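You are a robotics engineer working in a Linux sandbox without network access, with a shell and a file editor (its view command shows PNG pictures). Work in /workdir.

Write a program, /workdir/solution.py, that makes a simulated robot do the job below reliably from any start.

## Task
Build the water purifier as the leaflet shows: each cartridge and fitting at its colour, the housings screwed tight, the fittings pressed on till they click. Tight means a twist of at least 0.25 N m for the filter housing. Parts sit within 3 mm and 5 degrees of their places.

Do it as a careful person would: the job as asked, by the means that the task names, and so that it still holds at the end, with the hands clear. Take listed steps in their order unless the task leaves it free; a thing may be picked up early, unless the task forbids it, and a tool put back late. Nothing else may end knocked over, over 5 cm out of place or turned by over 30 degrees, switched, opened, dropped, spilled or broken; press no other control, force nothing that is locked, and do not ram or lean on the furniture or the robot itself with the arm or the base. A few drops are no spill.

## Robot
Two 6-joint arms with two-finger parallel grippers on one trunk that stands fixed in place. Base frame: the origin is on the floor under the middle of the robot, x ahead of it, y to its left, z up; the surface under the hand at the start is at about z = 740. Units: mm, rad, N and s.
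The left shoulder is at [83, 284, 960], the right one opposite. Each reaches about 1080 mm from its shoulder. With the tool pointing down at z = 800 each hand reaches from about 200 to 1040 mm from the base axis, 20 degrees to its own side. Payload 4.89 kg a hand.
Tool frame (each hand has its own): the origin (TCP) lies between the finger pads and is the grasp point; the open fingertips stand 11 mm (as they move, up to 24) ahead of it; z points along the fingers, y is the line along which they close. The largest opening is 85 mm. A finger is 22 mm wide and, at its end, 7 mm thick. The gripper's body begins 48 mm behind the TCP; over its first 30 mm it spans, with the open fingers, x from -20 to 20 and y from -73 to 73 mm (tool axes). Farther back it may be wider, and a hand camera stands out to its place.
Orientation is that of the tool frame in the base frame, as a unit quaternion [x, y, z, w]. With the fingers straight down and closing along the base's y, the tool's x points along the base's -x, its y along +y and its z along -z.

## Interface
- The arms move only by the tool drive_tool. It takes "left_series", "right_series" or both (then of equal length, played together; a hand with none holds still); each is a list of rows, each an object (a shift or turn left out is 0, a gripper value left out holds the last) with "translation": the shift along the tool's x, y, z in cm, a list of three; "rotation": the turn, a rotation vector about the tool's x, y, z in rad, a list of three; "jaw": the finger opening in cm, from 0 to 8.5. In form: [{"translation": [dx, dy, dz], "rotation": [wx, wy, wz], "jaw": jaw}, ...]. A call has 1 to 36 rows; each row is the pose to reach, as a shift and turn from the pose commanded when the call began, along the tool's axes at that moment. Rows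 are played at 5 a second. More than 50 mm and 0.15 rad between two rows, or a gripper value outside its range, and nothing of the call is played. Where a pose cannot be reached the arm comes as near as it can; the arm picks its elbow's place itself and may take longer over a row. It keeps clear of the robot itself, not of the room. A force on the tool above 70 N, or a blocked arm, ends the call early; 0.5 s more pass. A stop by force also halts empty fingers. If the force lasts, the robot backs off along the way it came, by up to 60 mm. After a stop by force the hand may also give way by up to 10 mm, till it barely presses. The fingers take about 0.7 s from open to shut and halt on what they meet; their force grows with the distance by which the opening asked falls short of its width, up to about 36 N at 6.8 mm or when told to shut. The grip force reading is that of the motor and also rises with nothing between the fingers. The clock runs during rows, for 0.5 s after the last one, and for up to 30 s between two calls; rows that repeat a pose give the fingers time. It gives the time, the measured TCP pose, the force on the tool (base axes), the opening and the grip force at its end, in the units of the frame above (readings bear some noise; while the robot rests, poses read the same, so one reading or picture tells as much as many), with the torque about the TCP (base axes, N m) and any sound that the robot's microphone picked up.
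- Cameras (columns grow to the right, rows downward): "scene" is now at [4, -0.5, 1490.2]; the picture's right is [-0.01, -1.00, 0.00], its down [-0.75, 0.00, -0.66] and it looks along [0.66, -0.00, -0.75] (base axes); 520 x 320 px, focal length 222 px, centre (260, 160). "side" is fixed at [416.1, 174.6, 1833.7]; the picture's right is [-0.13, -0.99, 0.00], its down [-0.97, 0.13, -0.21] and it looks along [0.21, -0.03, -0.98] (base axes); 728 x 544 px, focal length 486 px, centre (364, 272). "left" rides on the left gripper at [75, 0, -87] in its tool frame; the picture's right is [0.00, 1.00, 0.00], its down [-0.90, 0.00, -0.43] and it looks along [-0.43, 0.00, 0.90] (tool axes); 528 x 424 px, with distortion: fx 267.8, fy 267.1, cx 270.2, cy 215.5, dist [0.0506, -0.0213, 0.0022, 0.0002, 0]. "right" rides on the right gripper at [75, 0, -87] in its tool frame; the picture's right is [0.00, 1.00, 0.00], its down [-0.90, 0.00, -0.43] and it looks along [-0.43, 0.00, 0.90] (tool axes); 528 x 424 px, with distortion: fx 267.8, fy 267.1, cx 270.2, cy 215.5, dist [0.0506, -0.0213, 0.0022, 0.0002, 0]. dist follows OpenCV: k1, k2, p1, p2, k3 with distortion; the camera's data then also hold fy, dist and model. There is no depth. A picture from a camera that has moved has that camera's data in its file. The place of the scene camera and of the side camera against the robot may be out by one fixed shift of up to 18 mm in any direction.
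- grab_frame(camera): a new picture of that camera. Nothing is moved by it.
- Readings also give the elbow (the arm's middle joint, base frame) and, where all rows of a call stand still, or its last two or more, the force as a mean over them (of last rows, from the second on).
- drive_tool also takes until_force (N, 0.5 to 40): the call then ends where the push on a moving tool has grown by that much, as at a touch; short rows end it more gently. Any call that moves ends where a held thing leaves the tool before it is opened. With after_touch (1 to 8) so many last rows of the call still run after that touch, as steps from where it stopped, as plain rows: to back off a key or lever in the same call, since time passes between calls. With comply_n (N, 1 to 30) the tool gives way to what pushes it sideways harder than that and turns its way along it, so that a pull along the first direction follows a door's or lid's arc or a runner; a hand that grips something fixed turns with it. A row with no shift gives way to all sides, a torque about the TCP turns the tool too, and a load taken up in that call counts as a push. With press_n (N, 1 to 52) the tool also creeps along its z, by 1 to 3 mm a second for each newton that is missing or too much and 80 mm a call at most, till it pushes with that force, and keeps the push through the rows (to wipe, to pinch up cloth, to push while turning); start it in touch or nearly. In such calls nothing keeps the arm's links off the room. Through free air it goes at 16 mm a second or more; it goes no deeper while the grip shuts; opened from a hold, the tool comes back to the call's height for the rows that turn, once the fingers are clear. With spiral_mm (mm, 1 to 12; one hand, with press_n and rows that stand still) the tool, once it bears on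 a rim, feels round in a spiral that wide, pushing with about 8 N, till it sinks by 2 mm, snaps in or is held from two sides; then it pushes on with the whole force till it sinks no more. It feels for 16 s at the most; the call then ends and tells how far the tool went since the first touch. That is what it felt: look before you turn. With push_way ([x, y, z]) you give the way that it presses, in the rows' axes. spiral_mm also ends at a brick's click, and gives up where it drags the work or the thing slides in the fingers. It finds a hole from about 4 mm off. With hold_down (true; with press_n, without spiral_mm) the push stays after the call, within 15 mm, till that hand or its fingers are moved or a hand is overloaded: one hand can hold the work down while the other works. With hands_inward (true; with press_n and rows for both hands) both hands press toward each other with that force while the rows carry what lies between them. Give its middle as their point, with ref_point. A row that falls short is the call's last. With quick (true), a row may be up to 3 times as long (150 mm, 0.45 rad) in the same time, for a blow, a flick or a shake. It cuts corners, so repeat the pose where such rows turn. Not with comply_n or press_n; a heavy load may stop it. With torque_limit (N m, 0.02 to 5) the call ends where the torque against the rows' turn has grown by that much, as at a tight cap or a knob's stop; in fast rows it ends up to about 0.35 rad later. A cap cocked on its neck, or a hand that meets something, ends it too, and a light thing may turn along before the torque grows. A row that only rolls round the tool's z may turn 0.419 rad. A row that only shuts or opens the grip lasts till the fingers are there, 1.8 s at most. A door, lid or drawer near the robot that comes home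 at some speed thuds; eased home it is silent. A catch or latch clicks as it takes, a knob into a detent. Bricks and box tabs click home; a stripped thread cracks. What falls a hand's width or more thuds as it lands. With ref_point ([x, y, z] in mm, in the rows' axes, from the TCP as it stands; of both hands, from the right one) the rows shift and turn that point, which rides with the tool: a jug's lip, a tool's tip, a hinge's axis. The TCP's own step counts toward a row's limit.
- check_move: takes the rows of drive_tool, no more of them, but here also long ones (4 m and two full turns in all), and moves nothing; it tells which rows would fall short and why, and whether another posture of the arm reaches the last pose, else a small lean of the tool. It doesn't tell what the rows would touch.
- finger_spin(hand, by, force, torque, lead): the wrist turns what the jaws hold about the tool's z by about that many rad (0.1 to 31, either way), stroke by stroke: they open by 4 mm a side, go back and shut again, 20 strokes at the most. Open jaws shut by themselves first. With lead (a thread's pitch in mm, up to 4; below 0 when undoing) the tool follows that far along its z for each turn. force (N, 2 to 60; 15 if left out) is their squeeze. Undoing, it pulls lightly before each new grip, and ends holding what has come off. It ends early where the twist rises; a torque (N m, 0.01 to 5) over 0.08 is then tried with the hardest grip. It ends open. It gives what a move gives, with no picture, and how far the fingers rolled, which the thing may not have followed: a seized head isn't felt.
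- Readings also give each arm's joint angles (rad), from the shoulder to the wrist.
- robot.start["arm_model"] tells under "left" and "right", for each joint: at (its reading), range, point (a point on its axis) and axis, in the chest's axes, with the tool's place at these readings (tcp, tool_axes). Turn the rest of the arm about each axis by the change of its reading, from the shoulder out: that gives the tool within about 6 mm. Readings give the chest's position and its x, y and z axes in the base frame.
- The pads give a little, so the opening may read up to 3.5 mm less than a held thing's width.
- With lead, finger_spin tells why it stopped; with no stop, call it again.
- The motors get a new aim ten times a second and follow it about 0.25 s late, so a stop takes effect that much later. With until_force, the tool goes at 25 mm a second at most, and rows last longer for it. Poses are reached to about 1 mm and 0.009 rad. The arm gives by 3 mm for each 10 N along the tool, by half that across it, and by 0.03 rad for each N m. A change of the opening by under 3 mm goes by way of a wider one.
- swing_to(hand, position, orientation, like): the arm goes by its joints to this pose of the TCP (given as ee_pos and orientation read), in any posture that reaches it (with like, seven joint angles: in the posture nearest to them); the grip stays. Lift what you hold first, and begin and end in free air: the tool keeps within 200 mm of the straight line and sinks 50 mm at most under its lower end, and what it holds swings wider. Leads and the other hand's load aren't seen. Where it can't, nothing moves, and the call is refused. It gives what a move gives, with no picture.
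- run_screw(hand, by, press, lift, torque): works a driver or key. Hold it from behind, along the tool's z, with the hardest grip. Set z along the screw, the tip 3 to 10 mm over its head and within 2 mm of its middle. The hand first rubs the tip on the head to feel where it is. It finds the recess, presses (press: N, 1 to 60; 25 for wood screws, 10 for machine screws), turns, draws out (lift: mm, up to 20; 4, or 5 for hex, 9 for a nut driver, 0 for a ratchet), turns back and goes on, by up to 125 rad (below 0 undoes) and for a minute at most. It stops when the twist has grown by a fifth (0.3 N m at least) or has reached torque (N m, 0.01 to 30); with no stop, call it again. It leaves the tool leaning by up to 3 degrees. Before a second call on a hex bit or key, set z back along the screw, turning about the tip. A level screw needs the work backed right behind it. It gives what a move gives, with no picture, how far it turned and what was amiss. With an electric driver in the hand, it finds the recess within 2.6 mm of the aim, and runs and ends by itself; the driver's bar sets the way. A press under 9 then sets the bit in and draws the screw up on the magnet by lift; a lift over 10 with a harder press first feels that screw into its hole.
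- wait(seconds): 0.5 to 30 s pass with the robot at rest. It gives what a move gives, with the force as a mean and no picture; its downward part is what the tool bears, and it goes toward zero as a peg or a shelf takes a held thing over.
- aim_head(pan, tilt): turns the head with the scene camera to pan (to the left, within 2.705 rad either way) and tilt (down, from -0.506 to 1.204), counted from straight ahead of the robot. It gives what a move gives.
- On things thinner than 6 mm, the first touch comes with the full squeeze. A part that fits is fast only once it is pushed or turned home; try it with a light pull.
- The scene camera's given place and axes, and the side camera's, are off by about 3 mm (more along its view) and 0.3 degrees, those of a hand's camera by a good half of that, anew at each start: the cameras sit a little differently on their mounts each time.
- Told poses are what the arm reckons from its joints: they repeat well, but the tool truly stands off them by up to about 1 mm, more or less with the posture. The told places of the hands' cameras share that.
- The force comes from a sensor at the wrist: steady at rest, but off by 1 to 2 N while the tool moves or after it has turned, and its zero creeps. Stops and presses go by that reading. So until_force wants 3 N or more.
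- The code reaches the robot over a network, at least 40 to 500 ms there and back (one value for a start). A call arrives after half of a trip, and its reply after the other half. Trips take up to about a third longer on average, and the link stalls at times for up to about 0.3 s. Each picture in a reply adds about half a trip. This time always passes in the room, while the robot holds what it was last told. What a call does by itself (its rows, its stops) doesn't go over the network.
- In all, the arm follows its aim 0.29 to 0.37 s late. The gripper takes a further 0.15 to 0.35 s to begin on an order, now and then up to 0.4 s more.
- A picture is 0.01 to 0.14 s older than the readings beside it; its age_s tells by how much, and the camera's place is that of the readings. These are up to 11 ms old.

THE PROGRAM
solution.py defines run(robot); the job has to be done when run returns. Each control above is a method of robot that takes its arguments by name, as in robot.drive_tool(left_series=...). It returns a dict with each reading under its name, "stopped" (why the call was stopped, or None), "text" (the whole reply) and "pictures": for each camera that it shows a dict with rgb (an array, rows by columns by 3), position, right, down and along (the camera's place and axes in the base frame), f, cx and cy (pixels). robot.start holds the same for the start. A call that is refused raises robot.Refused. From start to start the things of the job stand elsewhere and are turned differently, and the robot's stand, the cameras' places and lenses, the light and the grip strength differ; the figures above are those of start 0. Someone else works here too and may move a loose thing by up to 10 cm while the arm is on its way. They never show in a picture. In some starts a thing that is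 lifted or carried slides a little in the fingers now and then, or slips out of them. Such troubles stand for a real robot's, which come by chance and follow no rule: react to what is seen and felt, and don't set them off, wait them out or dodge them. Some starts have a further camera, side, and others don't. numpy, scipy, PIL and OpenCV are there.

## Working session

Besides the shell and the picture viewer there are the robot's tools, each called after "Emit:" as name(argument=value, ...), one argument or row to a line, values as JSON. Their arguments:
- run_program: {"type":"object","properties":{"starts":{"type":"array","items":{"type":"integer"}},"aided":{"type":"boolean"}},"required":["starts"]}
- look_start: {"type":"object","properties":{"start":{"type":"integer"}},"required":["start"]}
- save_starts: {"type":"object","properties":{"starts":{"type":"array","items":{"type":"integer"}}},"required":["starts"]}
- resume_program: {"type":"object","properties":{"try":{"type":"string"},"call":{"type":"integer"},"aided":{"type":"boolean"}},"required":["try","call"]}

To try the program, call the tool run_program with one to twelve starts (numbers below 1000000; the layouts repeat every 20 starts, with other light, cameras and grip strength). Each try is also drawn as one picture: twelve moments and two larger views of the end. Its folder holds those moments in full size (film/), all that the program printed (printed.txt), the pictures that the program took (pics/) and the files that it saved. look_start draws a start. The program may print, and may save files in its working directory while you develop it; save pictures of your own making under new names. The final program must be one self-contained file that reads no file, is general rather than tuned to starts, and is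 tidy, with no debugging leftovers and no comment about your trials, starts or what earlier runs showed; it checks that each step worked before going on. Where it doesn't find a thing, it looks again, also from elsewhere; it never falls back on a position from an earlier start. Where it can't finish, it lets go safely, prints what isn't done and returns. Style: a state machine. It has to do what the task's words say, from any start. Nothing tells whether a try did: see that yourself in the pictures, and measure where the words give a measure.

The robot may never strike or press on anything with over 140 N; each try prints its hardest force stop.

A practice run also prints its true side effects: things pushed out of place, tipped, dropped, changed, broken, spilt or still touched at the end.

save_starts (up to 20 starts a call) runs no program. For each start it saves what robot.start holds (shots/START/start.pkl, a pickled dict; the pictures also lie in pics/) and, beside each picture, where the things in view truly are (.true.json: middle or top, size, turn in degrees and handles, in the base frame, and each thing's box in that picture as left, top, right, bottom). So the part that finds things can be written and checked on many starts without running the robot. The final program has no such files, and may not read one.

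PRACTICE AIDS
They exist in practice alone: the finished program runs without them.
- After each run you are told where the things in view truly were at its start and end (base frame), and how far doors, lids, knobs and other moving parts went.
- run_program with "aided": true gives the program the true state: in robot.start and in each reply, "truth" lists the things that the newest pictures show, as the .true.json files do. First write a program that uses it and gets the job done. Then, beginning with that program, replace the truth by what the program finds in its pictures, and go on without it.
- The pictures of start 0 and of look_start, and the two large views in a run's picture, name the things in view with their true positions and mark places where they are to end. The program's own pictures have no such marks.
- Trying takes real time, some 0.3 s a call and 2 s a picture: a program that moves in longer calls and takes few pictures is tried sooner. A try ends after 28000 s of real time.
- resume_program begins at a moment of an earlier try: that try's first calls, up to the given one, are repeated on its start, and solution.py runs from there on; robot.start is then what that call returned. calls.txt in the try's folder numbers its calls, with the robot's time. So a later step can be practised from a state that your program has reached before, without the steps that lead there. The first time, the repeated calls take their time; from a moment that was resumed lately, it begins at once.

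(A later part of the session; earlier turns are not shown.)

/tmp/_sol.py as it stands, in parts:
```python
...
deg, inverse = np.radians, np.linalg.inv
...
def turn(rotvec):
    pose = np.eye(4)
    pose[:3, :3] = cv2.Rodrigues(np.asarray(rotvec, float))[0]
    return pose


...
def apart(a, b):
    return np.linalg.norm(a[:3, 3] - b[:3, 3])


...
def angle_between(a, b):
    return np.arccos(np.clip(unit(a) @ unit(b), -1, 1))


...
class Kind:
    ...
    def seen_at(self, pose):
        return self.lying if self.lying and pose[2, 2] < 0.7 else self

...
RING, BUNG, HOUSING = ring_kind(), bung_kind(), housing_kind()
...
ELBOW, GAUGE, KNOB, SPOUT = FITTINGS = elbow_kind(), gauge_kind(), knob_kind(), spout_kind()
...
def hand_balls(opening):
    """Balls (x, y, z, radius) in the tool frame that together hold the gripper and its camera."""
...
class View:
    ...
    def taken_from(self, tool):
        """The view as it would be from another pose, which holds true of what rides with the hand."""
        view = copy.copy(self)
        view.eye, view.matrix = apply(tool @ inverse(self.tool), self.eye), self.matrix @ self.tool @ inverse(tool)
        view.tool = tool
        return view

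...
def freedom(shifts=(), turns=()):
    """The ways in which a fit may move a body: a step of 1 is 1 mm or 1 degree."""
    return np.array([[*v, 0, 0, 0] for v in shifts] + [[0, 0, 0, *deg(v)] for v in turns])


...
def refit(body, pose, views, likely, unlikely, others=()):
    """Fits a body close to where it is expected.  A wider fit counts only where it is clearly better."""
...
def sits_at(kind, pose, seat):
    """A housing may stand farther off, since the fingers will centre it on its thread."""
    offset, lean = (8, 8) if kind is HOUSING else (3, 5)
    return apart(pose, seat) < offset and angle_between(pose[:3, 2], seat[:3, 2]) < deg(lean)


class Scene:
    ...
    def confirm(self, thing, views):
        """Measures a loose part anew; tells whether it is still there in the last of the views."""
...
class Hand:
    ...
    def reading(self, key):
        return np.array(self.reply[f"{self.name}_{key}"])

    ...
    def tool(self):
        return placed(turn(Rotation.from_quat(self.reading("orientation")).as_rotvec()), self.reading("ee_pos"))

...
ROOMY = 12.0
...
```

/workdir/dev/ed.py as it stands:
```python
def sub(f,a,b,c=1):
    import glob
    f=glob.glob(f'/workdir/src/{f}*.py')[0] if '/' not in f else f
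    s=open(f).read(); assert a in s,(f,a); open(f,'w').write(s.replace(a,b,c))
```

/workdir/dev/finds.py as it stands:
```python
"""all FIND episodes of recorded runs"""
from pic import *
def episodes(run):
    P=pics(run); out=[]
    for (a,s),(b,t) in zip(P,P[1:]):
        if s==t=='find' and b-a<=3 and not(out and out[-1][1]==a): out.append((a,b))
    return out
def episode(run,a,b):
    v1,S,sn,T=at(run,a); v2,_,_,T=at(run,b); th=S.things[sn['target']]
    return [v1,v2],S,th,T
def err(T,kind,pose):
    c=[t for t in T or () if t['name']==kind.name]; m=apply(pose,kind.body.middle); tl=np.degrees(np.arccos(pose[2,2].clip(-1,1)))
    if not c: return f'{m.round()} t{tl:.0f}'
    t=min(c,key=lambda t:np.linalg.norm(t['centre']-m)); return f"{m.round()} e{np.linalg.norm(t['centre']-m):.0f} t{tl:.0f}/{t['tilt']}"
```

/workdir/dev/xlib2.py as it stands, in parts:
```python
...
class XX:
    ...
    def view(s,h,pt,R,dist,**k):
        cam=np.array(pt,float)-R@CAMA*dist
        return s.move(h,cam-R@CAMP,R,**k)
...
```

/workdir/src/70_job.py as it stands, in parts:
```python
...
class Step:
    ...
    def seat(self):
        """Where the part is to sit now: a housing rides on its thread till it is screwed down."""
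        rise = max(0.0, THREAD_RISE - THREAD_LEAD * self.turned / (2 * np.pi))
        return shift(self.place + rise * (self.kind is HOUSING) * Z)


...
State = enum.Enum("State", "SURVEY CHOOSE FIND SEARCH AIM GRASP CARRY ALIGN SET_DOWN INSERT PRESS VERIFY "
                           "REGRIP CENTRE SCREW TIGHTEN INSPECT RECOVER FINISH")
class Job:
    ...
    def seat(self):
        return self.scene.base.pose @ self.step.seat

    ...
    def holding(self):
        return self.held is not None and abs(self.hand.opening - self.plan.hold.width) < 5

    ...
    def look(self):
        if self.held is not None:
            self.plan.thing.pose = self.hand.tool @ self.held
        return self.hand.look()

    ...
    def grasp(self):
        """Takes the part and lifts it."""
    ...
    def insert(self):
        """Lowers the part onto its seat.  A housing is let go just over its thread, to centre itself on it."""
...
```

```bash
cd /workdir; cat src/70_job.py
```

```text
# ------------------------------------------------------------------ the job

SURVEY_LEVEL = 1100.0
STATIONS = (((450, 380), (720, -160)), ((740, 380), (450, -150)), ((720, 140), (450, -450)), ((450, 110), (740, -450)))
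THREAD_RISE, THREAD_LEAD = 8.3, 2.9
EASY_TURN = 17.4
TIGHT_TWIST = 0.35
TRIES = 16


@dataclass(eq=False)
class Step:
    """A sort of part, its place in the base's frame, and how far it slides down over or into what bears it.
    It notes the thing that sits there, how far that was turned, and whether it has clicked or is tight."""
    kind: Kind
    place: np.ndarray
    entry: float
    thing: Thing = None
    turned: float = 0.0
    fast: bool = False
    done: bool = False

    @property
    def hover(self):
        return self.entry + 12

    @property
    def seat(self):
        """Where the part is to sit now: a housing rides on its thread till it is screwed down."""
        rise = max(0.0, THREAD_RISE - THREAD_LEAD * self.turned / (2 * np.pi))
        return shift(self.place + rise * (self.kind is HOUSING) * Z)


def leaflet_steps():
    steps = [Step(RING, np.array([x, BOSS_Y, DECK]), 14) for x in BOSS_X]
    steps += [Step(kind, np.array([x, BOSS_Y, BOSS_TOP]), 15) for kind, x in zip(CARTRIDGES, BOSS_X)]
    steps += [Step(BUNG, np.array([x, BOSS_Y, BOSS_TOP + 80]), 10) for x in BOSS_X]
    steps += [Step(HOUSING, np.array([x, BOSS_Y, DECK + 3]), 101) for x in BOSS_X]
    pegs = dict(zip(FITTINGS, PEG_X))
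    return steps + [Step(kind, np.array([pegs[kind], PEG_Y, DECK]), 14) for kind in (KNOB, GAUGE, SPOUT, ELBOW)]


State = enum.Enum("State", "SURVEY CHOOSE FIND SEARCH AIM GRASP CARRY ALIGN SET_DOWN INSERT PRESS VERIFY "
                           "REGRIP CENTRE SCREW TIGHTEN INSPECT RECOVER FINISH")


class Job:
    """The state machine.  Each state is the method of its name and gives the next state."""

    def __init__(self, robot):
        self.robot = robot
        self.hands = [Hand(robot, name) for name in HOMES]
        self.scene = Scene()
        self.planner = Planner(self.scene, self.hands)
        self.steps = leaflet_steps()
        self.hand = self.hands[0]
        self.plan = self.held = self.goal = self.origin = self.overview = None
        self.tries, self.jolted, self.tours = 0, False, itertools.count()

    def run(self):
        state = State.SURVEY
        while state:
            try:
                state = getattr(self, state.name.lower())()
            except (Trouble, self.robot.Refused) as trouble:
                print(f"{state.name.lower()}: {trouble}")
                state = None if state is State.FINISH else State.RECOVER

    # ---- means

    @property
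    def step(self):
        return next((step for step in self.steps if not step.done), None)

    @property
    def seat(self):
        return self.scene.base.pose @ self.step.seat

    @property
    def target(self):
        """The tool's pose with the held part at its goal."""
        return (self.scene.base.pose @ self.goal if self.plan.mounts else self.plan.goal) @ inverse(self.held)

    def stacked(self, step, kind):
        """The step of the given kind that has its place over or under that of this step."""
        return min((other for other in self.steps if other.kind is kind),
                   key=lambda other: abs(other.place[0] - step.place[0]))

    def out_of_tries(self):
        self.tries += 1
        return self.tries > TRIES

    def holding(self):
        return self.held is not None and abs(self.hand.opening - self.plan.hold.width) < 5

    def check_hold(self):
        if not self.holding():
            raise Trouble(f"the {self.plan.thing.kind.name} has slipped")

    def go(self, goal):
        balls, load = hand_balls(self.hand.opening), None
        if self.held is not None:
            load = self.plan.thing
            balls = np.vstack([balls, np.insert(apply(self.held, load.kind.body.points[::3]), 3, 0, axis=1)])
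        corners = self.planner.route(self.hand, goal, balls, load)
        if corners is None:
            raise Trouble("no clear way")
        self.hand.travel(corners)

    def work_with(self, chosen):
        """Parks every hand but the chosen one."""
        for self.hand in sorted(self.hands, key=lambda hand: hand is not self.hand):
            if self.hand is not chosen and not self.hand.parked:
                self.go(self.hand.home)
        self.hand = chosen or self.hand

    def look(self):
        if self.held is not None:
            self.plan.thing.pose = self.hand.tool @ self.held
        return self.hand.look()

    def look_down_on(self, point):
        """Views of a place on the table from two sides."""
        if self.held is None:
            self.work_with(min(self.hands, key=lambda hand: np.linalg.norm(hand.arm.root - point) + 150 * hand.parked))
        views = []
        for offset in ((45, 70), (0, -70)):
            x, y = np.clip(point[:2] + offset, (380, -800), (1000, 380))
            self.go(self.hand.arm.within_reach(placed(FINGERS_DOWN, (x, y, 1020))))
            views.append(self.look())
        return views

    def check_base(self, views):
        """Measures the base, and looks for it where it has been moved; tells whether it was at its place."""
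        if self.scene.confirm_base(views):
            return True
        if not self.scene.seek_base(self.look_down_on(self.scene.base.middle)):
            raise Trouble("the base is not in sight")
        return False

    def tour(self):
        """Views of the whole table, by hand; each tour takes them from other places than the last."""
        views, offset = {hand: [] for hand in self.hands}, next(self.tours) % 4 * np.array([-25.0, -30, 15])
        for places in STATIONS:
            travel_together(self.hands, [placed(FINGERS_DOWN, (*place, SURVEY_LEVEL) + offset) for place in places])
            for hand in self.hands:
                views[hand].append(hand.look())
        return views

    def lower(self, past=5.0):
        """Lowers the part till it bears, at most so far past its goal, and feels for the way in where it stops short."""
        hand, target = self.hand, self.target
        touched = hand.feel(shift(0, 0, self.shortfall()) @ target, shift(0, 0, -past) @ target, 6)
        guided = self.holding() and (self.plan.mounts or self.plan.thing.kind is SPOUT)
        if guided and touched and self.shortfall() > 3.5 and not hand.heard_click():
            hand.spiral()

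    def shortfall(self):
        return self.hand.tool[2, 3] - self.target[2, 3]

    def let_go(self):
        """Opens the fingers and draws them back from the part."""
        self.plan.thing.pose, self.held = self.hand.tool @ self.held, None
        self.hand.grip(max(self.plan.hold.opening, self.hand.opening + 8))
        self.hand.travel([self.plan.hold.backed(self.hand.tool)], step=15)

    def put_back(self):
        """Makes the place from which the held part was taken its goal, and gives the state that follows."""
        self.plan = replace(self.plan, goal=self.origin, mounts=False)
        return State.CARRY

    def adopt(self, thing):
        """Notes that the thing sits at the seat of the open step, and gives the state that follows."""
        step = self.step
        step.thing, thing.mounted, step.done = thing, True, step.fast or step.kind is not HOUSING
        if step.kind in CARTRIDGES:
            self.stacked(step, BUNG).place[:2] = (inverse(self.scene.base.pose) @ thing.pose)[:2, 3]
        if not step.done:
            return State.REGRIP
        print(f"done: {step.kind.name}")
        self.plan, self.tries = None, 0
        self.planner.shunned.clear()
        return State.CHOOSE

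    # ---- states

    def survey(self):
        """Looks over the table, finds the large things, trues the cameras on the base and finds the parts."""
        if self.out_of_tries():
            return State.FINISH
        by_hand = self.tour()
        views, scene = sum(by_hand.values(), []), self.scene
        for hand, own in by_hand.items():
            hand.white = table_white(own, scene.level)
            for view in own:
                view.balance(hand.white)
        if not scene.furnish(Search(views, *WORK_AREA, 5)):
            return State.SURVEY
        for hand, own in by_hand.items():
            hand.mount = calibrate(own, scene.base.pose)[0]
        scene.confirm_base(views)
        scene.stock(views)
        self.tries = 0
        return State.CHOOSE

    def choose(self):
        """Plans the next move for the leaflet's first open step."""
        if not self.step or self.out_of_tries():
            return State.FINISH
        if self.jolted:
            return State.INSPECT
        if self.step.thing:
            return State.REGRIP
        things = self.scene.loose(self.step.kind)
        for thing in things:
            if (self.step.fast or thing.kind not in FITTINGS) and sits_at(thing.kind, thing.pose, self.seat):
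                return self.adopt(thing)
        self.plan = self.planner.mounting(things, self.seat, self.step.hover) if things else None
        return State.AIM if self.plan else State.SEARCH

    def find(self):
        """Looks for the part round the place where it was last, and on the base."""
        scene, thing = self.scene, self.plan.thing
        views = self.look_down_on(thing.middle)
        scene.confirm_base(views)
        scene.things.remove(thing)
        self.plan = None
        maybe_seated = thing.kind is self.step.kind and np.linalg.norm((thing.pose - self.seat)[:2, 3]) < 30
        found = scene.seek(thing.kind, views, thing.middle, 320, self.seat if maybe_seated else None)
        return State.CHOOSE if found and self.tries < TRIES / 2 else State.SEARCH

    def search(self):
        """Looks for all loose parts over the whole table, and for one that is still missing on and round the base."""
        scene, kind = self.scene, self.step.kind
        self.tries += 2
        self.work_with(None)
        scene.things = scene.besides(*scene.loose(kind))
        scene.stock(sum(self.tour().values(), []))
        if len(scene.all(kind)) < KIT[kind]:
            views = self.look_down_on(scene.base.middle)
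            if self.check_base(views):
                scene.seek(kind, views, scene.base.middle, 320, self.seat)
        return State.CHOOSE

    def aim(self):
        """Looks at the part from above and from just before it."""
        plan, thing = self.plan, self.plan.thing
        self.work_with(plan.hand)
        planned = thing.pose
        self.hand.grip(plan.hold.opening)
        self.go(self.planner.viewpoint(plan))
        views = [self.look()]
        self.scene.review(views[0], thing)
        if not self.scene.confirm(thing, views):
            return State.FIND
        if apart(thing.pose, planned) > 8 or turned_apart(thing.pose, planned) > deg(20):
            return State.CHOOSE
        self.go(plan.hold.backed(plan.grasp))
        return State.GRASP if self.scene.confirm(thing, views + [self.look()]) else State.FIND

    def grasp(self):
        """Takes the part and lifts it."""
        plan, hand, grasp = self.plan, self.hand, self.plan.grasp
        if hand.feel(plan.hold.backed(grasp), grasp, 6) and apart(hand.tool, grasp) > 2.5:
            raise Trouble("the fingers met something")
        hand.grip(0)
        self.held, self.origin = inverse(plan.hold.pose), plan.thing.pose
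        self.goal = inverse(self.scene.base.pose) @ plan.goal
        if not self.holding():
            self.let_go()
            raise Trouble(f"the fingers did not get the {plan.thing.kind.name}")
        if plan.mounts and sits_at(plan.thing.kind, self.origin, self.seat):
            return State.INSERT
        hand.travel([shift(0, 0, LIFT) @ hand.tool], step=12)
        return State.CARRY

    def carry(self):
        """Brings the part over its goal, higher than all that is mounted, and checks the base."""
        top = max(thing.top for thing in self.scene.built)
        rise = max(top - self.seat[2, 3], self.step.hover) + 20 if self.plan.mounts else 50
        self.go(self.hand.arm.within_reach(shift(0, 0, rise) @ self.target))
        self.overview = self.look()
        return State.ALIGN if not self.plan.mounts or self.check_base([self.overview]) else State.RECOVER

    def align(self):
        """Hovers close over the goal; measures the base and how the part sits in the fingers."""
        thing = self.plan.thing
        self.go(shift(0, 0, self.step.hover if self.plan.mounts else 25) @ self.target)
        view = self.look()
        if self.plan.mounts:
            self.check_hold()
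            self.scene.confirm_base([view])
        x, y, z = view.tool[:3, :3].T
        views = [self.overview.taken_from(view.tool), view]
        pose, quality = refit(thing.kind.body, thing.pose, views, freedom([x]), freedom([x, z], [y]))
        if quality > PRESENT:
            self.held = inverse(view.tool) @ with_heading(thing.kind, pose, views)
        if self.plan.mounts and turned_apart(self.target, view.tool) > deg(20):
            return self.put_back()
        return State.INSERT if self.plan.mounts else State.SET_DOWN

    def set_down(self):
        """Leaves the part at a spot from which it is taken anew."""
        self.lower()
        self.let_go()
        return State.CHOOSE

    def insert(self):
        """Lowers the part onto its seat.  A housing is let go just over its thread, to centre itself on it."""
        kind = self.step.kind
        self.lower(-3 if kind is HOUSING else 5)
        self.check_hold()
        if kind in FITTINGS:
            return State.PRESS
        if self.shortfall() > 5:
            raise Trouble(f"the {kind.name} did not go home")
        self.let_go()
        return State.VERIFY

    def press(self):
        """Presses a fitting till it clicks; where no click is heard, a light pull tells whether it is fast."""
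        hand = self.hand
        if not hand.heard_click() and self.shortfall() < 8:
            hand.feel(hand.tool, shift(0, 0, -self.shortfall() - 9) @ hand.tool, 14)
        if not hand.heard_click() and not hand.feel(hand.tool, shift(0, 0, 8) @ hand.tool, 4):
            raise Trouble(f"the {self.step.kind.name} did not click")
        self.step.fast = True
        self.let_go()
        return State.VERIFY

    def verify(self):
        """Looks whether the part that was let go sits at its seat."""
        thing, view = self.plan.thing, self.look()
        self.scene.confirm_base([view])
        if self.scene.confirm_seat(thing, self.seat, [view]) or self.step.fast:
            return self.adopt(thing)
        self.jolted = True
        return State.FIND

    def regrip(self):
        """Puts the fingers round the housing on its thread, of the hand that can turn it best."""
        self.plan = self.planner.screwing(self.step.thing, self.seat)
        if not self.plan:
            raise Trouble("no hand can turn the housing")
        hand, hold = self.plan.hand, self.plan.hold
        self.goal = inverse(self.scene.base.pose) @ self.plan.goal
        self.work_with(hand)
        hand.grip(hold.opening)
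        self.go(hand.arm.within_reach(hold.backed(self.plan.goal @ hold.pose)))
        if not self.check_base([self.look()]):
            return State.CHOOSE
        grasp = self.scene.base.pose @ self.goal @ hold.pose
        if hand.feel(hold.backed(grasp, 0.7), grasp, 6):
            raise Trouble("the fingers met something")
        offset = np.linalg.norm((self.step.thing.pose - self.seat)[:2, 3])
        return State.CENTRE if offset > 1.5 or self.tries > 1 else State.SCREW

    def centre(self):
        """Nudges the housing onto the middle of its thread, from two ways at right angles."""
        hand, hold = self.hand, self.plan.hold
        low = self.planner.spin(hand, hand.tool, hold, self.step.thing)[0]
        for angle in (0, min(np.pi / 2, hand.roll - low)):
            hand.twist(hold, angle)
            hand.grip(0)
            hand.grip(hold.opening)
        return State.SCREW

    def screw(self):
        """Turns the housing by one stroke of the wrist, slowly near the end of the thread."""
        hand, step, hold = self.hand, self.step, self.plan.hold
        low, high = self.planner.spin(hand, hand.tool, hold, step.thing)
        hand.twist(hold, hand.roll - high)
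        hand.grip(0)
        resisted = False
        while hand.roll > low + 0.1 and not resisted:
            before, easy = hand.roll, EASY_TURN - step.turned
            angle, speed, limit = (easy, FAST_ROLL, 0.55) if easy > 0.5 else (0.8, 0.08, 0.3)
            resisted = hand.twist(hold, min(angle, before - low), speed, THREAD_LEAD, torque_limit=limit)
            step.turned += before - hand.roll
        hand.grip(hold.opening)
        if resisted:
            return State.TIGHTEN
        if step.turned > 2 * EASY_TURN:
            step.turned = 0.0
            raise Trouble("the housing does not draw tight")
        return State.SCREW

    def tighten(self):
        """Turns the housing on by small steps, and measures the twist that it bears against that of open fingers."""
        hand, hold = self.hand, self.plan.hold
        hand.twist(hold, min(0, hand.roll - self.planner.spin(hand, hand.tool, hold, self.step.thing)[0] - 0.3))
        hand.grip(0)
        slack = hand.torque
        for _ in range(10):
            hand.twist(hold, 0.025)
            if hand.torque - slack > TIGHT_TWIST + 0.15:
                break
        borne = hand.torque
        hand.grip(hold.opening)
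        if borne - hand.torque < TIGHT_TWIST:
            return State.FINISH if self.out_of_tries() else State.SCREW
        self.step.fast = True
        hand.travel([hold.backed(hand.tool)], step=15)
        return State.VERIFY

    def inspect(self):
        """After a trouble at the base, checks that the parts that merely lie on it are still there."""
        scene, views = self.scene, self.look_down_on(self.scene.base.middle)
        self.jolted = not self.check_base(views)
        for step in self.steps if not self.jolted else ():
            bare = step.done and not step.fast and not self.stacked(step, HOUSING).thing
            plain = [view for view in views if bare and scene.in_plain_sight(step.thing, view, 0.35)]
            if plain and not scene.confirm_seat(step.thing, scene.base.pose @ step.seat, plain):
                print(f"a {step.kind.name} has left its seat")
                scene.things.remove(step.thing)
                step.thing, step.done = None, False
        return State.CHOOSE

    def recover(self):
        """Backs off after a trouble.  A part that is still held is tried again, or else put back."""
        hand, plan = self.hand, self.plan
        if self.out_of_tries():
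            return State.FINISH
        hand.pause()
        self.jolted |= bool(self.scene.things and self.scene.on_deck(hand.tool[:3, 3]))
        if self.held is not None and hand.opening > 3:
            if apart(hand.tool, self.target) < self.step.hover:
                hand.feel(hand.tool, shift(0, 0, self.step.hover - self.shortfall()) @ hand.tool, 15)
            if self.tries % 3 == 0 or not self.holding():
                self.planner.shunned.append((hand, self.target))
                return self.put_back()
            return State.CARRY
        if self.held is not None:
            plan.thing.pose, self.held = self.scene.settled(plan.thing.kind, hand.tool @ self.held), None
        elif plan:
            self.planner.shunned.append((plan.hand, plan.grasp))
            hand.grip(plan.hold.opening)
        if plan and apart(hand.tool, plan.grasp) < plan.hold.back:
            hand.travel([plan.hold.backed(hand.tool)], step=10)
        return State.FIND if plan and not self.step.thing else State.CHOOSE

    def finish(self):
        """Tells what is not done, sets down what is still held, and takes the hands away."""
        for step in self.steps:
            if not step.done:
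                print(f"not done: {step.kind.name}")
        if self.held is not None:
            self.put_back()
            self.go(shift(0, 0, 25) @ self.target)
            self.set_down()
        self.work_with(None)


def run(robot):
    Job(robot).run()
```

```bash
cd /workdir; ls dev runs; cat dev/ed.py dev/harness.py dev/slips.py; cat dev/sv_eval.py dev/find_eval.py
```

```text
dev:
brief.sh
cal0.pkl
cal0_left.pkl
cal0_right.pkl
data.py
e1.py
ed.py
find_eval.py
finds.py
fitbase.py
fitbase2.py
fitfinger.py
fitparts.py
geo.py
harness.py
lib.py
lost.py
mock.py
models0.py
p1.py
pic.py
plans.sh
qs.py
rec.py
scene21.pkl
scene22.pkl
scene23.pkl
scene24.pkl
scene25.pkl
scene26.pkl
scene27.pkl
scene28.pkl
scene29.pkl
scene30.pkl
scene31.pkl
scene32.pkl
scene33.pkl
scene34.pkl
scene35.pkl
scene36.pkl
scene37.pkl
scene38.pkl
scene39.pkl
scene40.pkl
seg.sh
slips.py
story.py
surveys.py
sv
sv_eval.py
t1.py
t2.py
t3.py
t4.py
t5.py
t6.py
t7.py
t8.py
t9.py
top.py
tr.py
truth.py
x1.py
x2.py
x3.py
x3a.py
x3b.py
x3c.py
x4.py
x5.py
x6.py
xlib.py
xlib2.py

runs:
002_start0
003_start0
004_start0
005_start0
006_start0
007_start0
008_start21
008_start22
008_start23
008_start24
008_start25
008_start26
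008_start27
008_start28
008_start29
008_start30
009_start31
009_start32
009_start33
009_start34
009_start35
009_start36
009_start37
009_start38
009_start39
009_start40
010_start40
011_start0
011_start21
011_start22
011_start25
012_start25
013_start25
014_start0
014_start21
014_start23
014_start25
015_start22
015_start26
015_start27
015_start34
016_start34
017_start22
017_start27
017_start34
017_start39
018_start21
018_start26
018_start27
018_start28
018_start31
018_start33
018_start34
018_start38
019_start43
019_start44
019_start45
019_start47
019_start49
019_start50
019_start51
019_start52
019_start55
019_start56
019_start57
019_start60
020_start61
020_start62
020_start63
020_start64
020_start65
020_start66
020_start68
020_start69
def sub(f,a,b,c=1):
    import glob
    f=glob.glob(f'/workdir/src/{f}*.py')[0] if '/' not in f else f
    s=open(f).read(); assert a in s,(f,a); open(f,'w').write(s.replace(a,b,c))


# ================= development harness =================
import pickle, time, os, traceback
np.set_printoptions(precision=1, suppress=True, linewidth=200)
_log = open('log.txt', 'w', buffering=1)
_print = print
def log(*a): _log.write(' '.join(map(str, a)) + '\n')
def print(*a):
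    log('PRINT', *a)
KINDS = {k.name: k for k in [TABLE, BASE, LEAFLET, TRAY, *RACKS, *KIT]}
def tilt_of(P): return np.degrees(np.arccos(np.clip(P[2, 2], -1, 1)))
def snapshot(j):
    th = j.scene.things
    return dict(table=j.scene.table, things=[(t.kind.name, t.pose.copy(), t.mounted) for t in th], steps=[(s.place.copy(), th.index(s.thing) if s.thing in th else None, s.turned, s.fast, s.done) for s in j.steps], hand=j.hand.name,
                cams={h.name: (h.mount, h.white) for h in j.hands}, held=j.held, tools={h.name: (h.tool, h.opening) for h in j.hands},
                target=th.index(j.plan.thing) if j.plan and j.plan.thing in th else None, state=getattr(j, '_state', None))
class Rec:
    def __init__(s, robot):
        s.r = robot; s.start = dict(robot.start); s.Refused = robot.Refused; s.n = 0; s.job = None; s.known = []; s.truth = []; s.t = 0
        s.f = open('rec.pkl', 'wb')
        s.rng = np.random.default_rng(int(sum(int(p['rgb'].sum()) for p in s.start.get('pictures', {}).values())))
        s.slips = [int(s.rng.choice(g)) for g in globals().get('SLIPS', ())]; log('SLIPS', s.slips)
    def __getattr__(s, name):
        def call(**k):
            j = s.job; key = j.hand.name + '_series' if j else ''
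            if name == 'drive_tool' and getattr(j, '_state', '') == 'carry' and j.steps.index(j.step) in s.slips and len(k[key]) > 3:
                s.slips.remove(j.steps.index(j.step)); cut = s.rng.integers(3, len(k[key]) + 1); rows = k[key] = k[key][:cut]
                for row in rows[-3:]: row['jaw'] = (j.hand.opening + 10) / 10
                s.r.drive_tool(**k); s.n += 1; o = dict(s.r.drive_tool(**{key: [{'jaw': 0}]})); o['stopped'] = 'INJECTED slip'
            else: o = getattr(s.r, name)(**k)
            s.n += 1; s.t = o.get('t', s.t)
            s.truth = o.get('truth') or []
            rec = dict(n=s.n, name=name, args=k, reply={a: b for a, b in o.items() if a != 'pictures'})
            if name == 'grab_frame':
                rec['snap'] = snapshot(j); p = dict(o['pictures'][k['camera']]); p['png'] = cv2.imencode('.png', p.pop('rgb'))[1]; rec['picture'] = p; log(f'  {s.n} pic {k["camera"]}')
            else:
                h = j.hand.name; opts = {a: b for a, b in k.items() if 'series' not in a and a != 'push_way'}
                rows = k.get(h + '_series') or []
                heard = [l for l in o['text'].split('\n') if not l.startswith(('left', 'right', 'chest', 'head pan', 't:', 'stopped in'))]
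                if h + '_ee_pos' in o:
                    log(f"  {s.n} t{s.t:.0f} {h[0]} {name if name != 'drive_tool' else len(rows)}{' jaw%.0f' % (rows[-1]['jaw'] * 10) if rows and 'jaw' in rows[-1] else ''} {opts or ''} p{np.array(o[h+'_ee_pos'])} r{o[h+'_joint angles'][6]:.2f} F{np.array(o[h+'_ft_force'])} Tz{o[h+'_wrist_torque'][2]} w{o[h+'_width']} g{o[h+'_finger_force']:.0f}",
                        ('STOP ' + o['stopped'].split('): ')[-1].replace('the force on the tool changed by as much as was asked', 'touch').split('; the commanded')[0].replace('it sank and bears again, or is held from two sides', 'sank')[:120]) if o['stopped'] else '', '|'.join(heard).replace(' tool went since the first touch', '')[:200])
            pickle.dump(rec, s.f); s.f.flush()
            return o
        return call
    def true(s, thing):
        c = [t for t in s.truth if t['name'].endswith(thing.kind.name)]
        if not c: return ''
        t = min(c, key=lambda t: np.linalg.norm(t['centre'] - thing.middle))
        return f"ERR{thing.middle - t['centre']} tilt {tilt_of(thing.pose):.0f}/{t['tilt']}" + (f" yaw {np.degrees(heading(thing.pose[:, 0])):.1f}/{t['yaw']}" if thing.kind.keyed or thing.kind is BASE else '')
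_fit = fit
def fit(body, pose, views, ways, *a, **k):
    P, q = _fit(body, pose, views, ways, *a, **k)
    st = [f.name for f in traceback.extract_stack(limit=5)]
    if not ({'readings', 'furniture', 'with_heading'} & set(st) or 'measure' in st and 'confirm' in st):
        nm = [n for n, kd in KINDS.items() if kd.body is body]
        rev = any(f.name == 'review' for f in traceback.extract_stack(limit=5))
        if not rev or q < 0.4:
            log(f"      {'review' if rev else 'fit'} {nm[0] if nm else '?'} v{len(views)} w{len(ways)} d{apply(P, body.middle) - apply(pose, body.middle)} r{np.degrees(rotvec_of(P @ inverse(pose)))} q{q:.2f}")
    return P, q
def run(robot):
    R = Rec(robot)
    if RESUME:
        sn = pickle.load(open(RESUME, 'rb')); R.start.setdefault('arm_model', sn['arm_model']); R.n = sn['n']
        if 'left_ee_pos' not in R.start: R.start.update(robot.wait(seconds=0.5)); R.n += 1
    j = R.job = Job(R); t0 = time.time()
    def wrap_state(name):
        f = getattr(j, name)
        def g():
            p0 = j.plan; j._state = name; c0 = time.process_time()
            if name == 'choose':
                pickle.dump({**snapshot(j), 'n': R.n, 'arm_model': R.start['arm_model']}, open(f'snap{R.n}.pkl', 'wb'))
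            log(f"{name.upper()} [{j.step.kind.name if j.step else '-'}] call {R.n}")
            try: out = f()
            except (Trouble, robot.Refused): raise
            except Exception: log(traceback.format_exc()); raise
            p = j.plan
            if name == 'survey':
                for t in j.scene.things: log('    ', t.kind.name, t.middle, R.true(t))
                for h in j.hands: log('    mount', h.mount[:3, 3] - CAMERA_MOUNT[:3, 3], np.degrees(rotvec_of(inverse(CAMERA_MOUNT) @ h.mount)) * 10)
            elif name == 'choose' and out is State.AIM:
                log(f"    plan {p.hand.name} {p.thing.kind.name} at {p.thing.middle} cost {p.cost:.1f} w{p.hold.width} lean {180 - tilt_of(p.grasp):.0f}/{180 - tilt_of(p.goal @ p.hold.pose):.0f} {'mount' if p.mounts else 'DETOUR'} {p.goal[:3, 3]} cpu {time.process_time() - c0:.1f}")
            elif (p := p or p0) and R.truth:
                if j.held is not None: p.thing.pose = j.hand.tool @ j.held
                log('    =>', R.true(p.thing), '| base', R.true(j.scene.base) if name in ('carry', 'align', 'verify', 'screw') else '')
            return out
        setattr(j, name, g)
    for st in State: wrap_state(st.name.lower())
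    if RESUME:
        j.scene.table = sn['table']; j.scene.things = [Thing(KINDS[n], p, m) for n, p, m in sn['things']]
        for s, (pl, i, tu, fa, s.done) in zip(j.steps, sn['steps']): s.place, s.thing, s.turned, s.fast = pl, (None if i is None else j.scene.things[i]), tu, fa
        for h in j.hands: h.mount, h.white = sn['cams'][h.name]
        j.hand = [h for h in j.hands if h.name == sn['hand']][0]
        j.survey = lambda: State.CHOOSE
    if ONLY:
        sv = j.survey
        def survey():
            out = sv()
            if out is State.CHOOSE:
                for i, s in enumerate(j.steps):
                    if i not in ONLY and not s.done:
                        s.turned, s.fast, s.done = 19, True, True; s.thing = Thing(s.kind, j.scene.base.pose @ s.seat, True)
                        if i < min(ONLY) or s.kind is HOUSING and 12 <= max(ONLY) and min(ONLY) >= 9: j.scene.things.append(s.thing)
            return out
        j.survey = survey; j.inspect = lambda: State.CHOOSE
    experiment(j, R) if 'experiment' in globals() else j.run()
    log(f'END t={R.t} real={time.time() - t0:.0f} left={[s.kind.name for s in j.steps if not s.done]}')
    _print(f'END t={R.t} left={[s.kind.name for s in j.steps if not s.done]}')
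SLIPS = ((3,4,5),(0,1,2,6,7,8,6,7,8),(9,10,11),(12,13),(14,15))
from surveys import *
from finds import err
def one(st):
    V,S,T=load(st); old=[t for t in S.things if t.kind is SPOUT]; t0=time.time()
    S.table=S.furniture(TABLE,Search(V,*WORK_AREA,5),()); S.stock(V); o=[]
    for k,c in KIT.items():
        if len(S.all(k))!=c: o.append(f'MISSING {k.name}')
        for t in S.all(k):
            if k is SPOUT:
                if apart(t.pose,old[0].pose)>4 or turned_apart(t.pose,old[0].pose)>.15: o.append(f'spout {t.pose[:3,3]} {old[0].pose[:3,3]} {turned_apart(t.pose,old[0].pose):.2f}')
                continue
            c=[x for x in T if x['name']==k.name]
            if not c: continue
            x=min(c,key=lambda x:np.linalg.norm(x['centre']-t.middle)); tl=np.degrees(np.arccos(t.pose[2,2].clip(-1,1)))
            if np.linalg.norm(x['centre']-t.middle)>5 or abs(tl-x['tilt'])>4: o.append(k.name+err(T,k,t.pose))
    print(st,f'{time.time()-t0:.0f}s',*o,flush=True)
if __name__=='__main__':
    from multiprocessing import Pool
    cv2.setNumThreads(1); Pool(2).map(one,[int(a) for a in sys.argv[1:]] or starts(),1)
from finds import *
from mock import Mock
def job_at(run,b,S):
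    st=int(run.split('start')[1]); R=Mock(st); j=R.j=Job(R); j.scene.things,j.scene.table=S.things,S.table
    sn=at(run,b)[2]
    for s,(pl,i,tu,fa,s.done) in zip(j.steps,sn['steps']): s.place,s.thing,s.turned,s.fast=pl,(None if i is None else S.things[i]),tu,fa
    for h in j.hands: R.T[h.name],R.w[h.name]=sn['tools'][h.name]
    for h in j.hands: h.reply=R.reply()
    j.hand=[h for h in j.hands if h.name==sn['hand']][0]
    return j
lean=lambda T:np.degrees(np.arccos(np.clip(-T[2,2],-1,1)))
_en=Scene.enlist
def enlist(s,k,v,R):
    if os.environ.get('V'):
        for r in sorted(R,key=lambda r:-r.merit)[:6]: print('     ',f'm{r.merit:.2f} q{r.quality:.2f} sc{2*(r.merit-r.quality):.2f}',err(None,k,r.pose))
    return _en(s,k,v,R)
Scene.enlist=enlist
def one(x):
    run,a,b=x
    V,S,th,T=episode(run,a,b); j=job_at(run,b,S); j.plan=Plan(0,j.hand,th,None,None); j.look_down_on=lambda p:V
    S.table[1,3]=S.base.pose[1,3] if abs(S.table[1,3]-S.base.pose[1,3])>60 else S.table[1,3]
    old=S.besides(th); t0=time.time(); st=j.find(); new=S.besides(*old); t1=time.time(); o=''
    new=[t for t in new if t.kind is th.kind]
    if new:
        o=err(T,th.kind,new[0].pose)+f' q{measure(th.kind,new[0].pose,V,S.besides(new[0]))[1]:.2f}'
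        p=j.planner.mounting(new,j.seat,j.step.hover)
        o+=' NOPLAN' if not p else f" | {p.hand.name[0]}{p.cost:.0f} {lean(p.grasp):.0f}/{lean(p.goal@p.hold.pose):.0f} {'' if p.mounts else 'detour'} {'PINCH%d'%p.hold.width*p.hold.makeshift} {'' if p.thing is new[0] else p.thing.kind.name}"
    print(run,a,th.kind.name,st.name,o,f'{t1-t0:.0f}+{time.time()-t1:.0f}s',flush=True)
if __name__=='__main__':
    from multiprocessing import Pool
    E=[]
    for arg in sys.argv[1:]:
        pre,*n=arg.split(':')
        for p in sorted(glob.glob(f'/workdir/runs/{pre}*')):
            run=os.path.basename(p); E+=[(run,*e) for e in episodes(run) if not n or str(e[0]) in n]
    cv2.setNumThreads(1); Pool(2).map(one,E,1)
```

```bash
cd /workdir; cat dev/mock.py dev/story.py dev/seg.sh dev/qs.py dev/pic.py dev/lib.py
```

```text
from lib import *
import traceback
KINDS={k.name:k for k in [TABLE,BASE,LEAFLET,TRAY,*RACKS,*KIT]}
class Mock:
    class Refused(Exception): pass
    def __init__(s,st):
        s.start=pickle.load(open(f'/workdir/shots/{st%20}/start.pkl','rb')); s.T={h:toolpose(s.start,h) for h in HOMES}; s.w=dict(left=85,right=85); s.t=0; s.n=0; s.notes=[]; s.tz=0; s.by={}
    def reply(s,stopped=None,heard=None):
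        o=dict(stopped=stopped,heard=heard,t=s.t)
        for h,T in s.T.items():
            o[h+'_ee_pos']=T[:3,3]; o[h+'_orientation']=Rotation.from_matrix(T[:3,:3]).as_quat(); o[h+'_width']=s.w[h]; o[h+'_wrist_torque']=[0,0,s.tz]; o[h+'_ft_force']=[0,0,0]
        return o
    def tick(s,d): s.t+=d; s.by[s.j._state]=s.by.get(s.j._state,0)+d
    def wait(s,**k): return s.reply()
    def drive_tool(s,**k):
        j=s.j; s.n+=1; s.tick(.9); stopped=heard=None
        for h in HOMES:
            rows=k.get(h+'_series'); hand=[x for x in j.hands if x.name==h][0]
            if not rows: continue
            assert len(rows)<=36
            P=[np.eye(4)]+[placed(turn(r.get('rotation',[0,0,0])),10*np.array(r.get('translation',[0,0,0]))) for r in rows]
            for a,b in zip(P,P[1:]):
                rv=rotvec_of(inverse(a)@b)
                if apart(a,b)>50 or np.linalg.norm(rv)>(0.419 if np.linalg.norm(rv[:2])<1e-3 else .15): raise s.Refused(f'row too long {apart(a,b):.0f} {rv}')
            T0=s.T[h]; bad=np.isinf(hand.arm.strain(T0@np.array(P[1:])))
            if bad.any():
                T=T0@P[1+bad.argmax()]; pivot,link,normal=hand.arm.wrist(T[:3,3],T[:3,2])
                s.notes.append(f'[{j._state} {h[0]} unreach {bad.sum()}/{len(bad)} span {np.linalg.norm(np.cross(pivot-100*link-hand.arm.root,normal)):.0f} r{hand.arm.roll(T):.2f}]')
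            for i,(p,r) in enumerate(zip(P[1:],rows)):
                if h=='left' or 'left_series' not in k: s.tick(max(.2,apart(P[i],p)/25 if 'until_force' in k else 0))
                s.T[h]=T0@p
                if 'jaw' in r:
                    s.w[h]=r['jaw']*10 or j.plan.hold.width; s.tick(.7); s.tz=0
                if 'until_force' in k and j._state in('insert','set_down') and s.T[h][2,3]<j.target[2,3]:
                    s.T[h][2,3]=j.target[2,3]; stopped='touch'; heard='snap'*(j.step.kind in FITTINGS); break
                if 'torque_limit' in k and j.step.turned+r['rotation'][2]>19.1: stopped='torque'; break
                if j._state=='tighten' and 'rotation' in r and s.w[h]<60: s.tz+=.15
        return s.reply(stopped,heard)
class FV:
    def __init__(s,t): s.tool=t
    def taken_from(s,t): return s
def mk(st):
    R=Mock(st); j=R.j=Job(R); L=pickle.load(open(f'/workdir/dev/scene{st}.pkl','rb')); S=j.scene
    def survey():
        j.tour(); S.table=L[0][1]; S.things=[Thing(KINDS[n],p) for n,p in L[1:]]; S.things+=[Thing(r,t.pose) for r,t in zip(RACKS,sorted(S.all(TRAY),key=lambda t:t.middle[1]))]; return State.CHOOSE
    j.survey=survey
    S.confirm=S.confirm_base=lambda *a:True; S.review=lambda *a:None
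    def cs(t,seat,v): t.pose=seat; return True
    S.confirm_seat=cs
    for h in j.hands: h.look=lambda h=h:(R.tick(1.2),FV(h.tool))[1]
    return R,j
import lib
lean=lambda T:np.degrees(np.arccos(np.clip(-T[2,2],-1,1)))
_print=print
def one(st):
    global print
    lib.refit=lambda body,pose,*a:(pose,1); lib.with_heading=lambda k,p,v:p
    R,j=mk(st); t0=time.time(); o=R.notes
    lib.print=lambda m:o.append('!!'+m) if not m.startswith('done') else None
    def wrap_state(name):
        f=getattr(j,name)
        def g():
            j._state=name; c=time.process_time(); out=f(); R.tick(time.process_time()-c); p=j.plan
            if name=='choose' and out is State.AIM:
                a,b=lean(p.grasp),lean(p.goal@p.hold.pose)
                o.append(f"{p.thing.kind.name.split()[-1][:2]}{p.hand.name[0].upper()}{p.cost:.0f}"+(f"({a:.0f},{b:.0f})" if a+b>1 else '')+('' if p.mounts else f'>{p.goal[:2,3].round()}'))
            if name=='regrip': o.append('s'+p.hand.name[0].upper()+f'{-p.cost:.0f}')
            if name=='search': raise SystemError('search')
            return out
        setattr(j,name,g)
    for s_ in State: wrap_state(s_.name.lower())
    try: j.run()
    except Exception: o.append(traceback.format_exc()[-200:])
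    _print(st,f'cpu{time.time()-t0:.0f} t{R.t:.0f} n{R.n}',' '.join(o),{k:round(v) for k,v in R.by.items()} if len(sys.argv)==2 else '',flush=True)
if __name__=='__main__':
    from multiprocessing import Pool
    cv2.setNumThreads(1)
    Pool(2).map(one,[int(a) for a in sys.argv[1:]] or range(21,41),1)
import re,sys,glob
for a in sys.argv[1:]:
  for f in sorted(glob.glob(f'/workdir/runs/{a}*/log.txt')):
    print('==',f.split('/')[-2]); cur=[]; name=''
    def flush(ok):
        s=' '.join(cur)
        if re.search('!|FIND|SEARCH|DETOUR|CENTRE',s): print('  ',name,first,s[:900],ok)
        cur.clear()
    for l in open(f):
        m=re.match(r'([A-Z_]+) \[(.*?)\] call (\d+)',l)
        if m:
            if not cur: first=m[3]; cur.append(':')
            name=m[2]
            if m[1] in('FIND','SEARCH','CENTRE','INSPECT'): cur.append(m[1]+m[3])
        elif l.startswith('PRINT done'): flush('OK')
        elif l.startswith('PRINT') and 'not done' not in l: cur.append('!'+re.sub(r'stopped in row.*?: |; the comm.*|the ','',l[6:].strip())[:50]+'!')
        elif 'plan ' in l: m=re.search(r'plan (\w).*cost ([\d.]+) .*lean (\S+) (\w+)',l); cur.append(f'{m[1]}{float(m[2]):.0f}({m[3]}){"DETOUR"*(m[4]!="mount")}')
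        elif 'Traceback' in l: cur.append('!CRASH')
    flush('FAILED')
#!/bin/bash
# seg.sh RUN FROM TO : log between calls
awk -v a=$2 -v b=$3 '/^[A-Z_]+ \[/{n=$NF} n>=a && n<=b' /workdir/runs/$1/log.txt | grep -v "fit ? \| pic " | sed "s|{'until_force': \([0-9]*\)}|uf\1|; s|{'press_n': 10, 'spiral_mm': 4}|SPIRAL|; s/ | base.*//" | cut -c1-170
import re,glob,sys,collections,numpy as np
D=collections.defaultdict(list)
for f in sorted(sum((glob.glob(f'/workdir/runs/{a}*/log.txt') for a in sys.argv[1:]),[])):
    blocks=re.split(r'\n(?=[A-Z_]+ \[)',open(f).read())
    for b in blocks:
        m=re.match(r'([A-Z_]+) \[(.*?)\] call (\d+)',b)
        if not m or m[1] not in('AIM','ALIGN','VERIFY'): continue
        for i,part in enumerate(b.split(' pic ')[1:]):
            fits=re.findall(r'      fit (\w[\w ]*?) v(\d) w(\d) .* q([\d.]+)',part)
            if not fits: continue
            nv=fits[0][1]; w=fits[0][2]
            q=max(float(x[3]) for x in fits if x[1]==nv and x[2]==w)
            D[fits[0][0],m[1]+str(i)].append((q,f.split('/')[-2][2:].replace('_start','/')+':'+m[3]))
for k in sorted(D):
    v=sorted(D[k]); print(k,len(v),'med %.2f'%np.median([q for q,_ in v]),' '.join(f'{q:.2f}({n})' for q,n in v[:5] ), ' '.join(f'{q:.2f}' for q,n in v[5:9] ))
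import sys; sys.path.insert(0,'/workdir/dev')
from rec import *
from lib import *
KINDS = {k.name: k for k in [TABLE, BASE, LEAFLET, TRAY, *RACKS, *KIT]}
_cache={}
def at(run,n):
    """view, scene, snapshot, truth at picture call n"""
    if run not in _cache: _cache[run]=records(run)
    R=_cache[run]; i=[r['n'] for r in R].index(n); r=R[i]; h=r['args']['camera']; sn=r['snap']
    p=dict(r['picture']); p['rgb']=cv2.imdecode(p['png'],1)
    v=View(p,*sn['tools'][h],sn['cams'][h][0])
    white=sn['cams'][h][1]
    if white is None: white=[q['snap']['cams'][h][1] for q in R if 'snap' in q and q['snap']['cams'][h][1] is not None][0]
    v.balance(white); v.hand=h
    S=Scene(); S.table=sn['table']; S.things=[Thing(KINDS[a],b.copy(),m) for a,b,m in sn['things']]
    T=[q['reply'].get('truth') for q in R[:i+1] if q['reply'].get('truth') and q['name']!='grab_frame']
    return v,S,sn,(T[-1] if T else None)
def pics(run):
    if run not in _cache: _cache[run]=records(run)
    return [(r['n'],r['snap']['state']) for r in _cache[run] if 'picture' in r]
if __name__=='__main__':
    ims=[]
    for n in map(int,sys.argv[2:]):
        v,S,sn,T=at(sys.argv[1],n); im=show(v,[],zoom=1.5,label=f"{n} {sn['state']}")
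        for t in [S.base]+([S.things[sn['target']]] if sn['target'] is not None else []):
            m=match_edges(v,t.kind.body,t.pose,3,S.besides(t))
            for u,w in zip(v.project(apply(t.pose,m.points)),m.weights):
                cv2.circle(im,(int((528-u[0])*12),int((424-u[1])*12)),10,(0,255,0) if w>.5 else (0,0,255),-1,cv2.LINE_AA,3)
        ims.append(im)
    sheet(ims,2)
import glob,pickle,sys,os,time
_src=''.join(open(f).read() for f in sorted(glob.glob('/workdir/src/[0-9]*.py')))
open('/tmp/_sol.py','w').write(_src)
exec(compile(_src,'/tmp/_sol.py','exec'))
np.set_printoptions(precision=2,suppress=True,linewidth=170)
def toolpose(l,h):
    T=np.eye(4); T[:3,:3]=Rotation.from_quat(l[h+'_orientation']).as_matrix(); T[:3,3]=l[h+'_ee_pos']; return T
def loadv(f,h,mount=CAMERA_MOUNT,white=None):
    p=pickle.load(open(f,'rb')); T=toolpose(p['last'],h)
    if white is None: white=np.array([104,108,104.]) if h=='left' else np.array([116,118,116.])
    v=View(p,T,p['last'][h+'_width'],mount); v.balance(white); return v
def show(v,items=(),box=None,size=None,zoom=3,mask=False,label=None):
    """items: (body,pose)"""
    im=np.clip(v.rgb[:,:,::-1]*135,0,255).astype(np.uint8)
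    if mask: im[v.free==0,2]=140
    if box is None and items and size:
        uv=np.vstack([v.project(apply(p,b.points)) for b,p in items]); c=(uv.min(0)+uv.max(0))/2; s=(uv.max(0)-uv.min(0)).max()/2*1.15+6
        box=(c[0]-s,c[1]-s,c[0]+s,c[1]+s)
    if box is None: box=(0,0,im.shape[1],im.shape[0])
    if size: zoom=size/(box[2]-box[0])
    W,H=(size,size) if size else (int((box[2]-box[0])*zoom),int((box[3]-box[1])*zoom))
    M=np.array([[-zoom,0,box[2]*zoom],[0,-zoom,box[3]*zoom]],float)
    im=cv2.warpAffine(im,M,(W,H),flags=cv2.INTER_CUBIC)
    for b,p in items:
        rows=b.edges(apply(inverse(p),v.eye))
        for u in v.project(apply(p,rows[:,:3])):
            q=np.clip(M@[*u,1],-5000,5000); cv2.circle(im,(int(q[0]*8),int(q[1]*8)),8,(0,255,255),-1,cv2.LINE_AA,3)
    if label: cv2.putText(im,label,(3,14),0,.5,(255,0,255),1,cv2.LINE_AA)
    return im
def sheet(ims,cols,f='/workdir/pics/a.png'):
    ims=list(ims); ims+=[ims[0]*0]*(-len(ims)%cols)
    cv2.imwrite(f,np.vstack([np.hstack(ims[i:i+cols]) for i in range(0,len(ims),cols)]))
```

```bash
cd /workdir; cat > /tmp/e.py <<'EOF'
import sys; sys.path.insert(0,'/workdir/dev')
from ed import sub
sub('35','''fair = [reading for reading in readings if reading.quality > kind.least]''','''fair = [reading for reading in readings if min(reading.quality, reading.merit - 0.33) > kind.least]''')
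sub('35','[(0.6, seat @ turn(lean))','[(0.7, seat @ turn(lean))')
sub('35','''def sits_at(kind, pose, seat):
    """A housing may stand farther off, since the fingers will centre it on its thread."""
    offset, lean = (8, 8) if kind is HOUSING else (3, 5)
    return apart(pose, seat) < offset and angle_between(pose[:3, 2], seat[:3, 2]) < deg(lean)
''','''def sits_at(kind, pose, seat, slack=1):
    """A housing may stand farther off, since the fingers will centre it on its thread."""
    offset, lean = (8, 8) if kind is HOUSING else (3, 5)
    return apart(pose, seat) < slack * offset and angle_between(pose[:3, 2], seat[:3, 2]) < slack * deg(lean)
''')
sub('70','''        return self.held is not None and abs(self.hand.opening - self.plan.hold.width) < 5
''','''        hold, opening = self.plan.hold, self.hand.opening
        return opening > 3 and (hold.makeshift or abs(opening - hold.width) < 5)
''')
sub('70','''        guided = self.holding() and (self.plan.mounts or self.plan.thing.kind is SPOUT)
''','''        onto_peg = self.plan.thing.kind is SPOUT and self.plan.goal[2, 2] > 0.95
        guided = self.holding() and (self.plan.mounts or onto_peg)
''')
sub('70','''        return State.GRASP if self.scene.confirm(thing, views + [self.look()]) else State.FIND
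''','''        if not self.scene.confirm(thing, views + [self.look()]):
            return State.FIND
        room = self.planner.room(self.hand, plan.grasp[None], hand_balls(plan.hold.opening), thing, ROOMY)
        return State.GRASP if room[0] > 0 else State.CHOOSE
''')
sub('70','''        """Takes the part and lifts it."""''','''        """Takes the part and lifts it, unless it is on its seat already and only wants setting straight."""''')
sub('70','sits_at(plan.thing.kind, self.origin, self.seat):','sits_at(plan.thing.kind, self.origin, self.seat, slack=2):')
sub('70','''        x, y, z = view.tool[:3, :3].T
        views = [self.overview.taken_from(view.tool), view]
        pose, quality = refit(thing.kind.body, thing.pose, views, freedom([x]), freedom([x, z], [y]))
''','''        x, y, z = view.tool[:3, :3].T
        views, body = [self.overview.taken_from(view.tool), view], thing.kind.seen_at(thing.pose).body
        turns = [y] if thing.kind.round else [y, thing.pose[:3, 2]]
        pose, quality = refit(body, thing.pose, views, freedom([x]), freedom([x, z], turns))
''')
EOF
python /tmp/e.py; grep -n "holding()" src/70_job.py; cd dev; export OMP_NUM_THREADS=1; time python sv_eval.py
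```

```text
100:        if not self.holding():
158:        guided = self.holding() and (self.plan.mounts or onto_peg)
276:        if not self.holding():
437:            if self.tries % 3 == 0 or not self.holding():
21 17s
22 19s
26 16s
27 15s spout [ 602.94 -441.26  744.66] [ 598.56 -440.8   744.  ] 0.07
28 15s spout [ 753.71 -490.53  744.66] [ 748.35 -490.03  744.  ] 0.08
31 15s
33 13s
34 14s MISSING top bung top bung[364. 288. 750.] e1 t0/9
38 15s
39 16s
44 13s
43 15s
47 13s
45 15s
50 14s spout [ 638.   -511.04  744.66] [ 634.2  -509.21  744.  ] 0.09
49 16s
52 15s
51 16s
55 14s
56 15s
57 16s
60 16s
61 16s
62 21s
63 18s
64 13s
65 16s MISSING pressure gauge
66 16s
69 16s
68 20s
real	4m0.285s
user	7m47.508s
sys	0m5.673s
```

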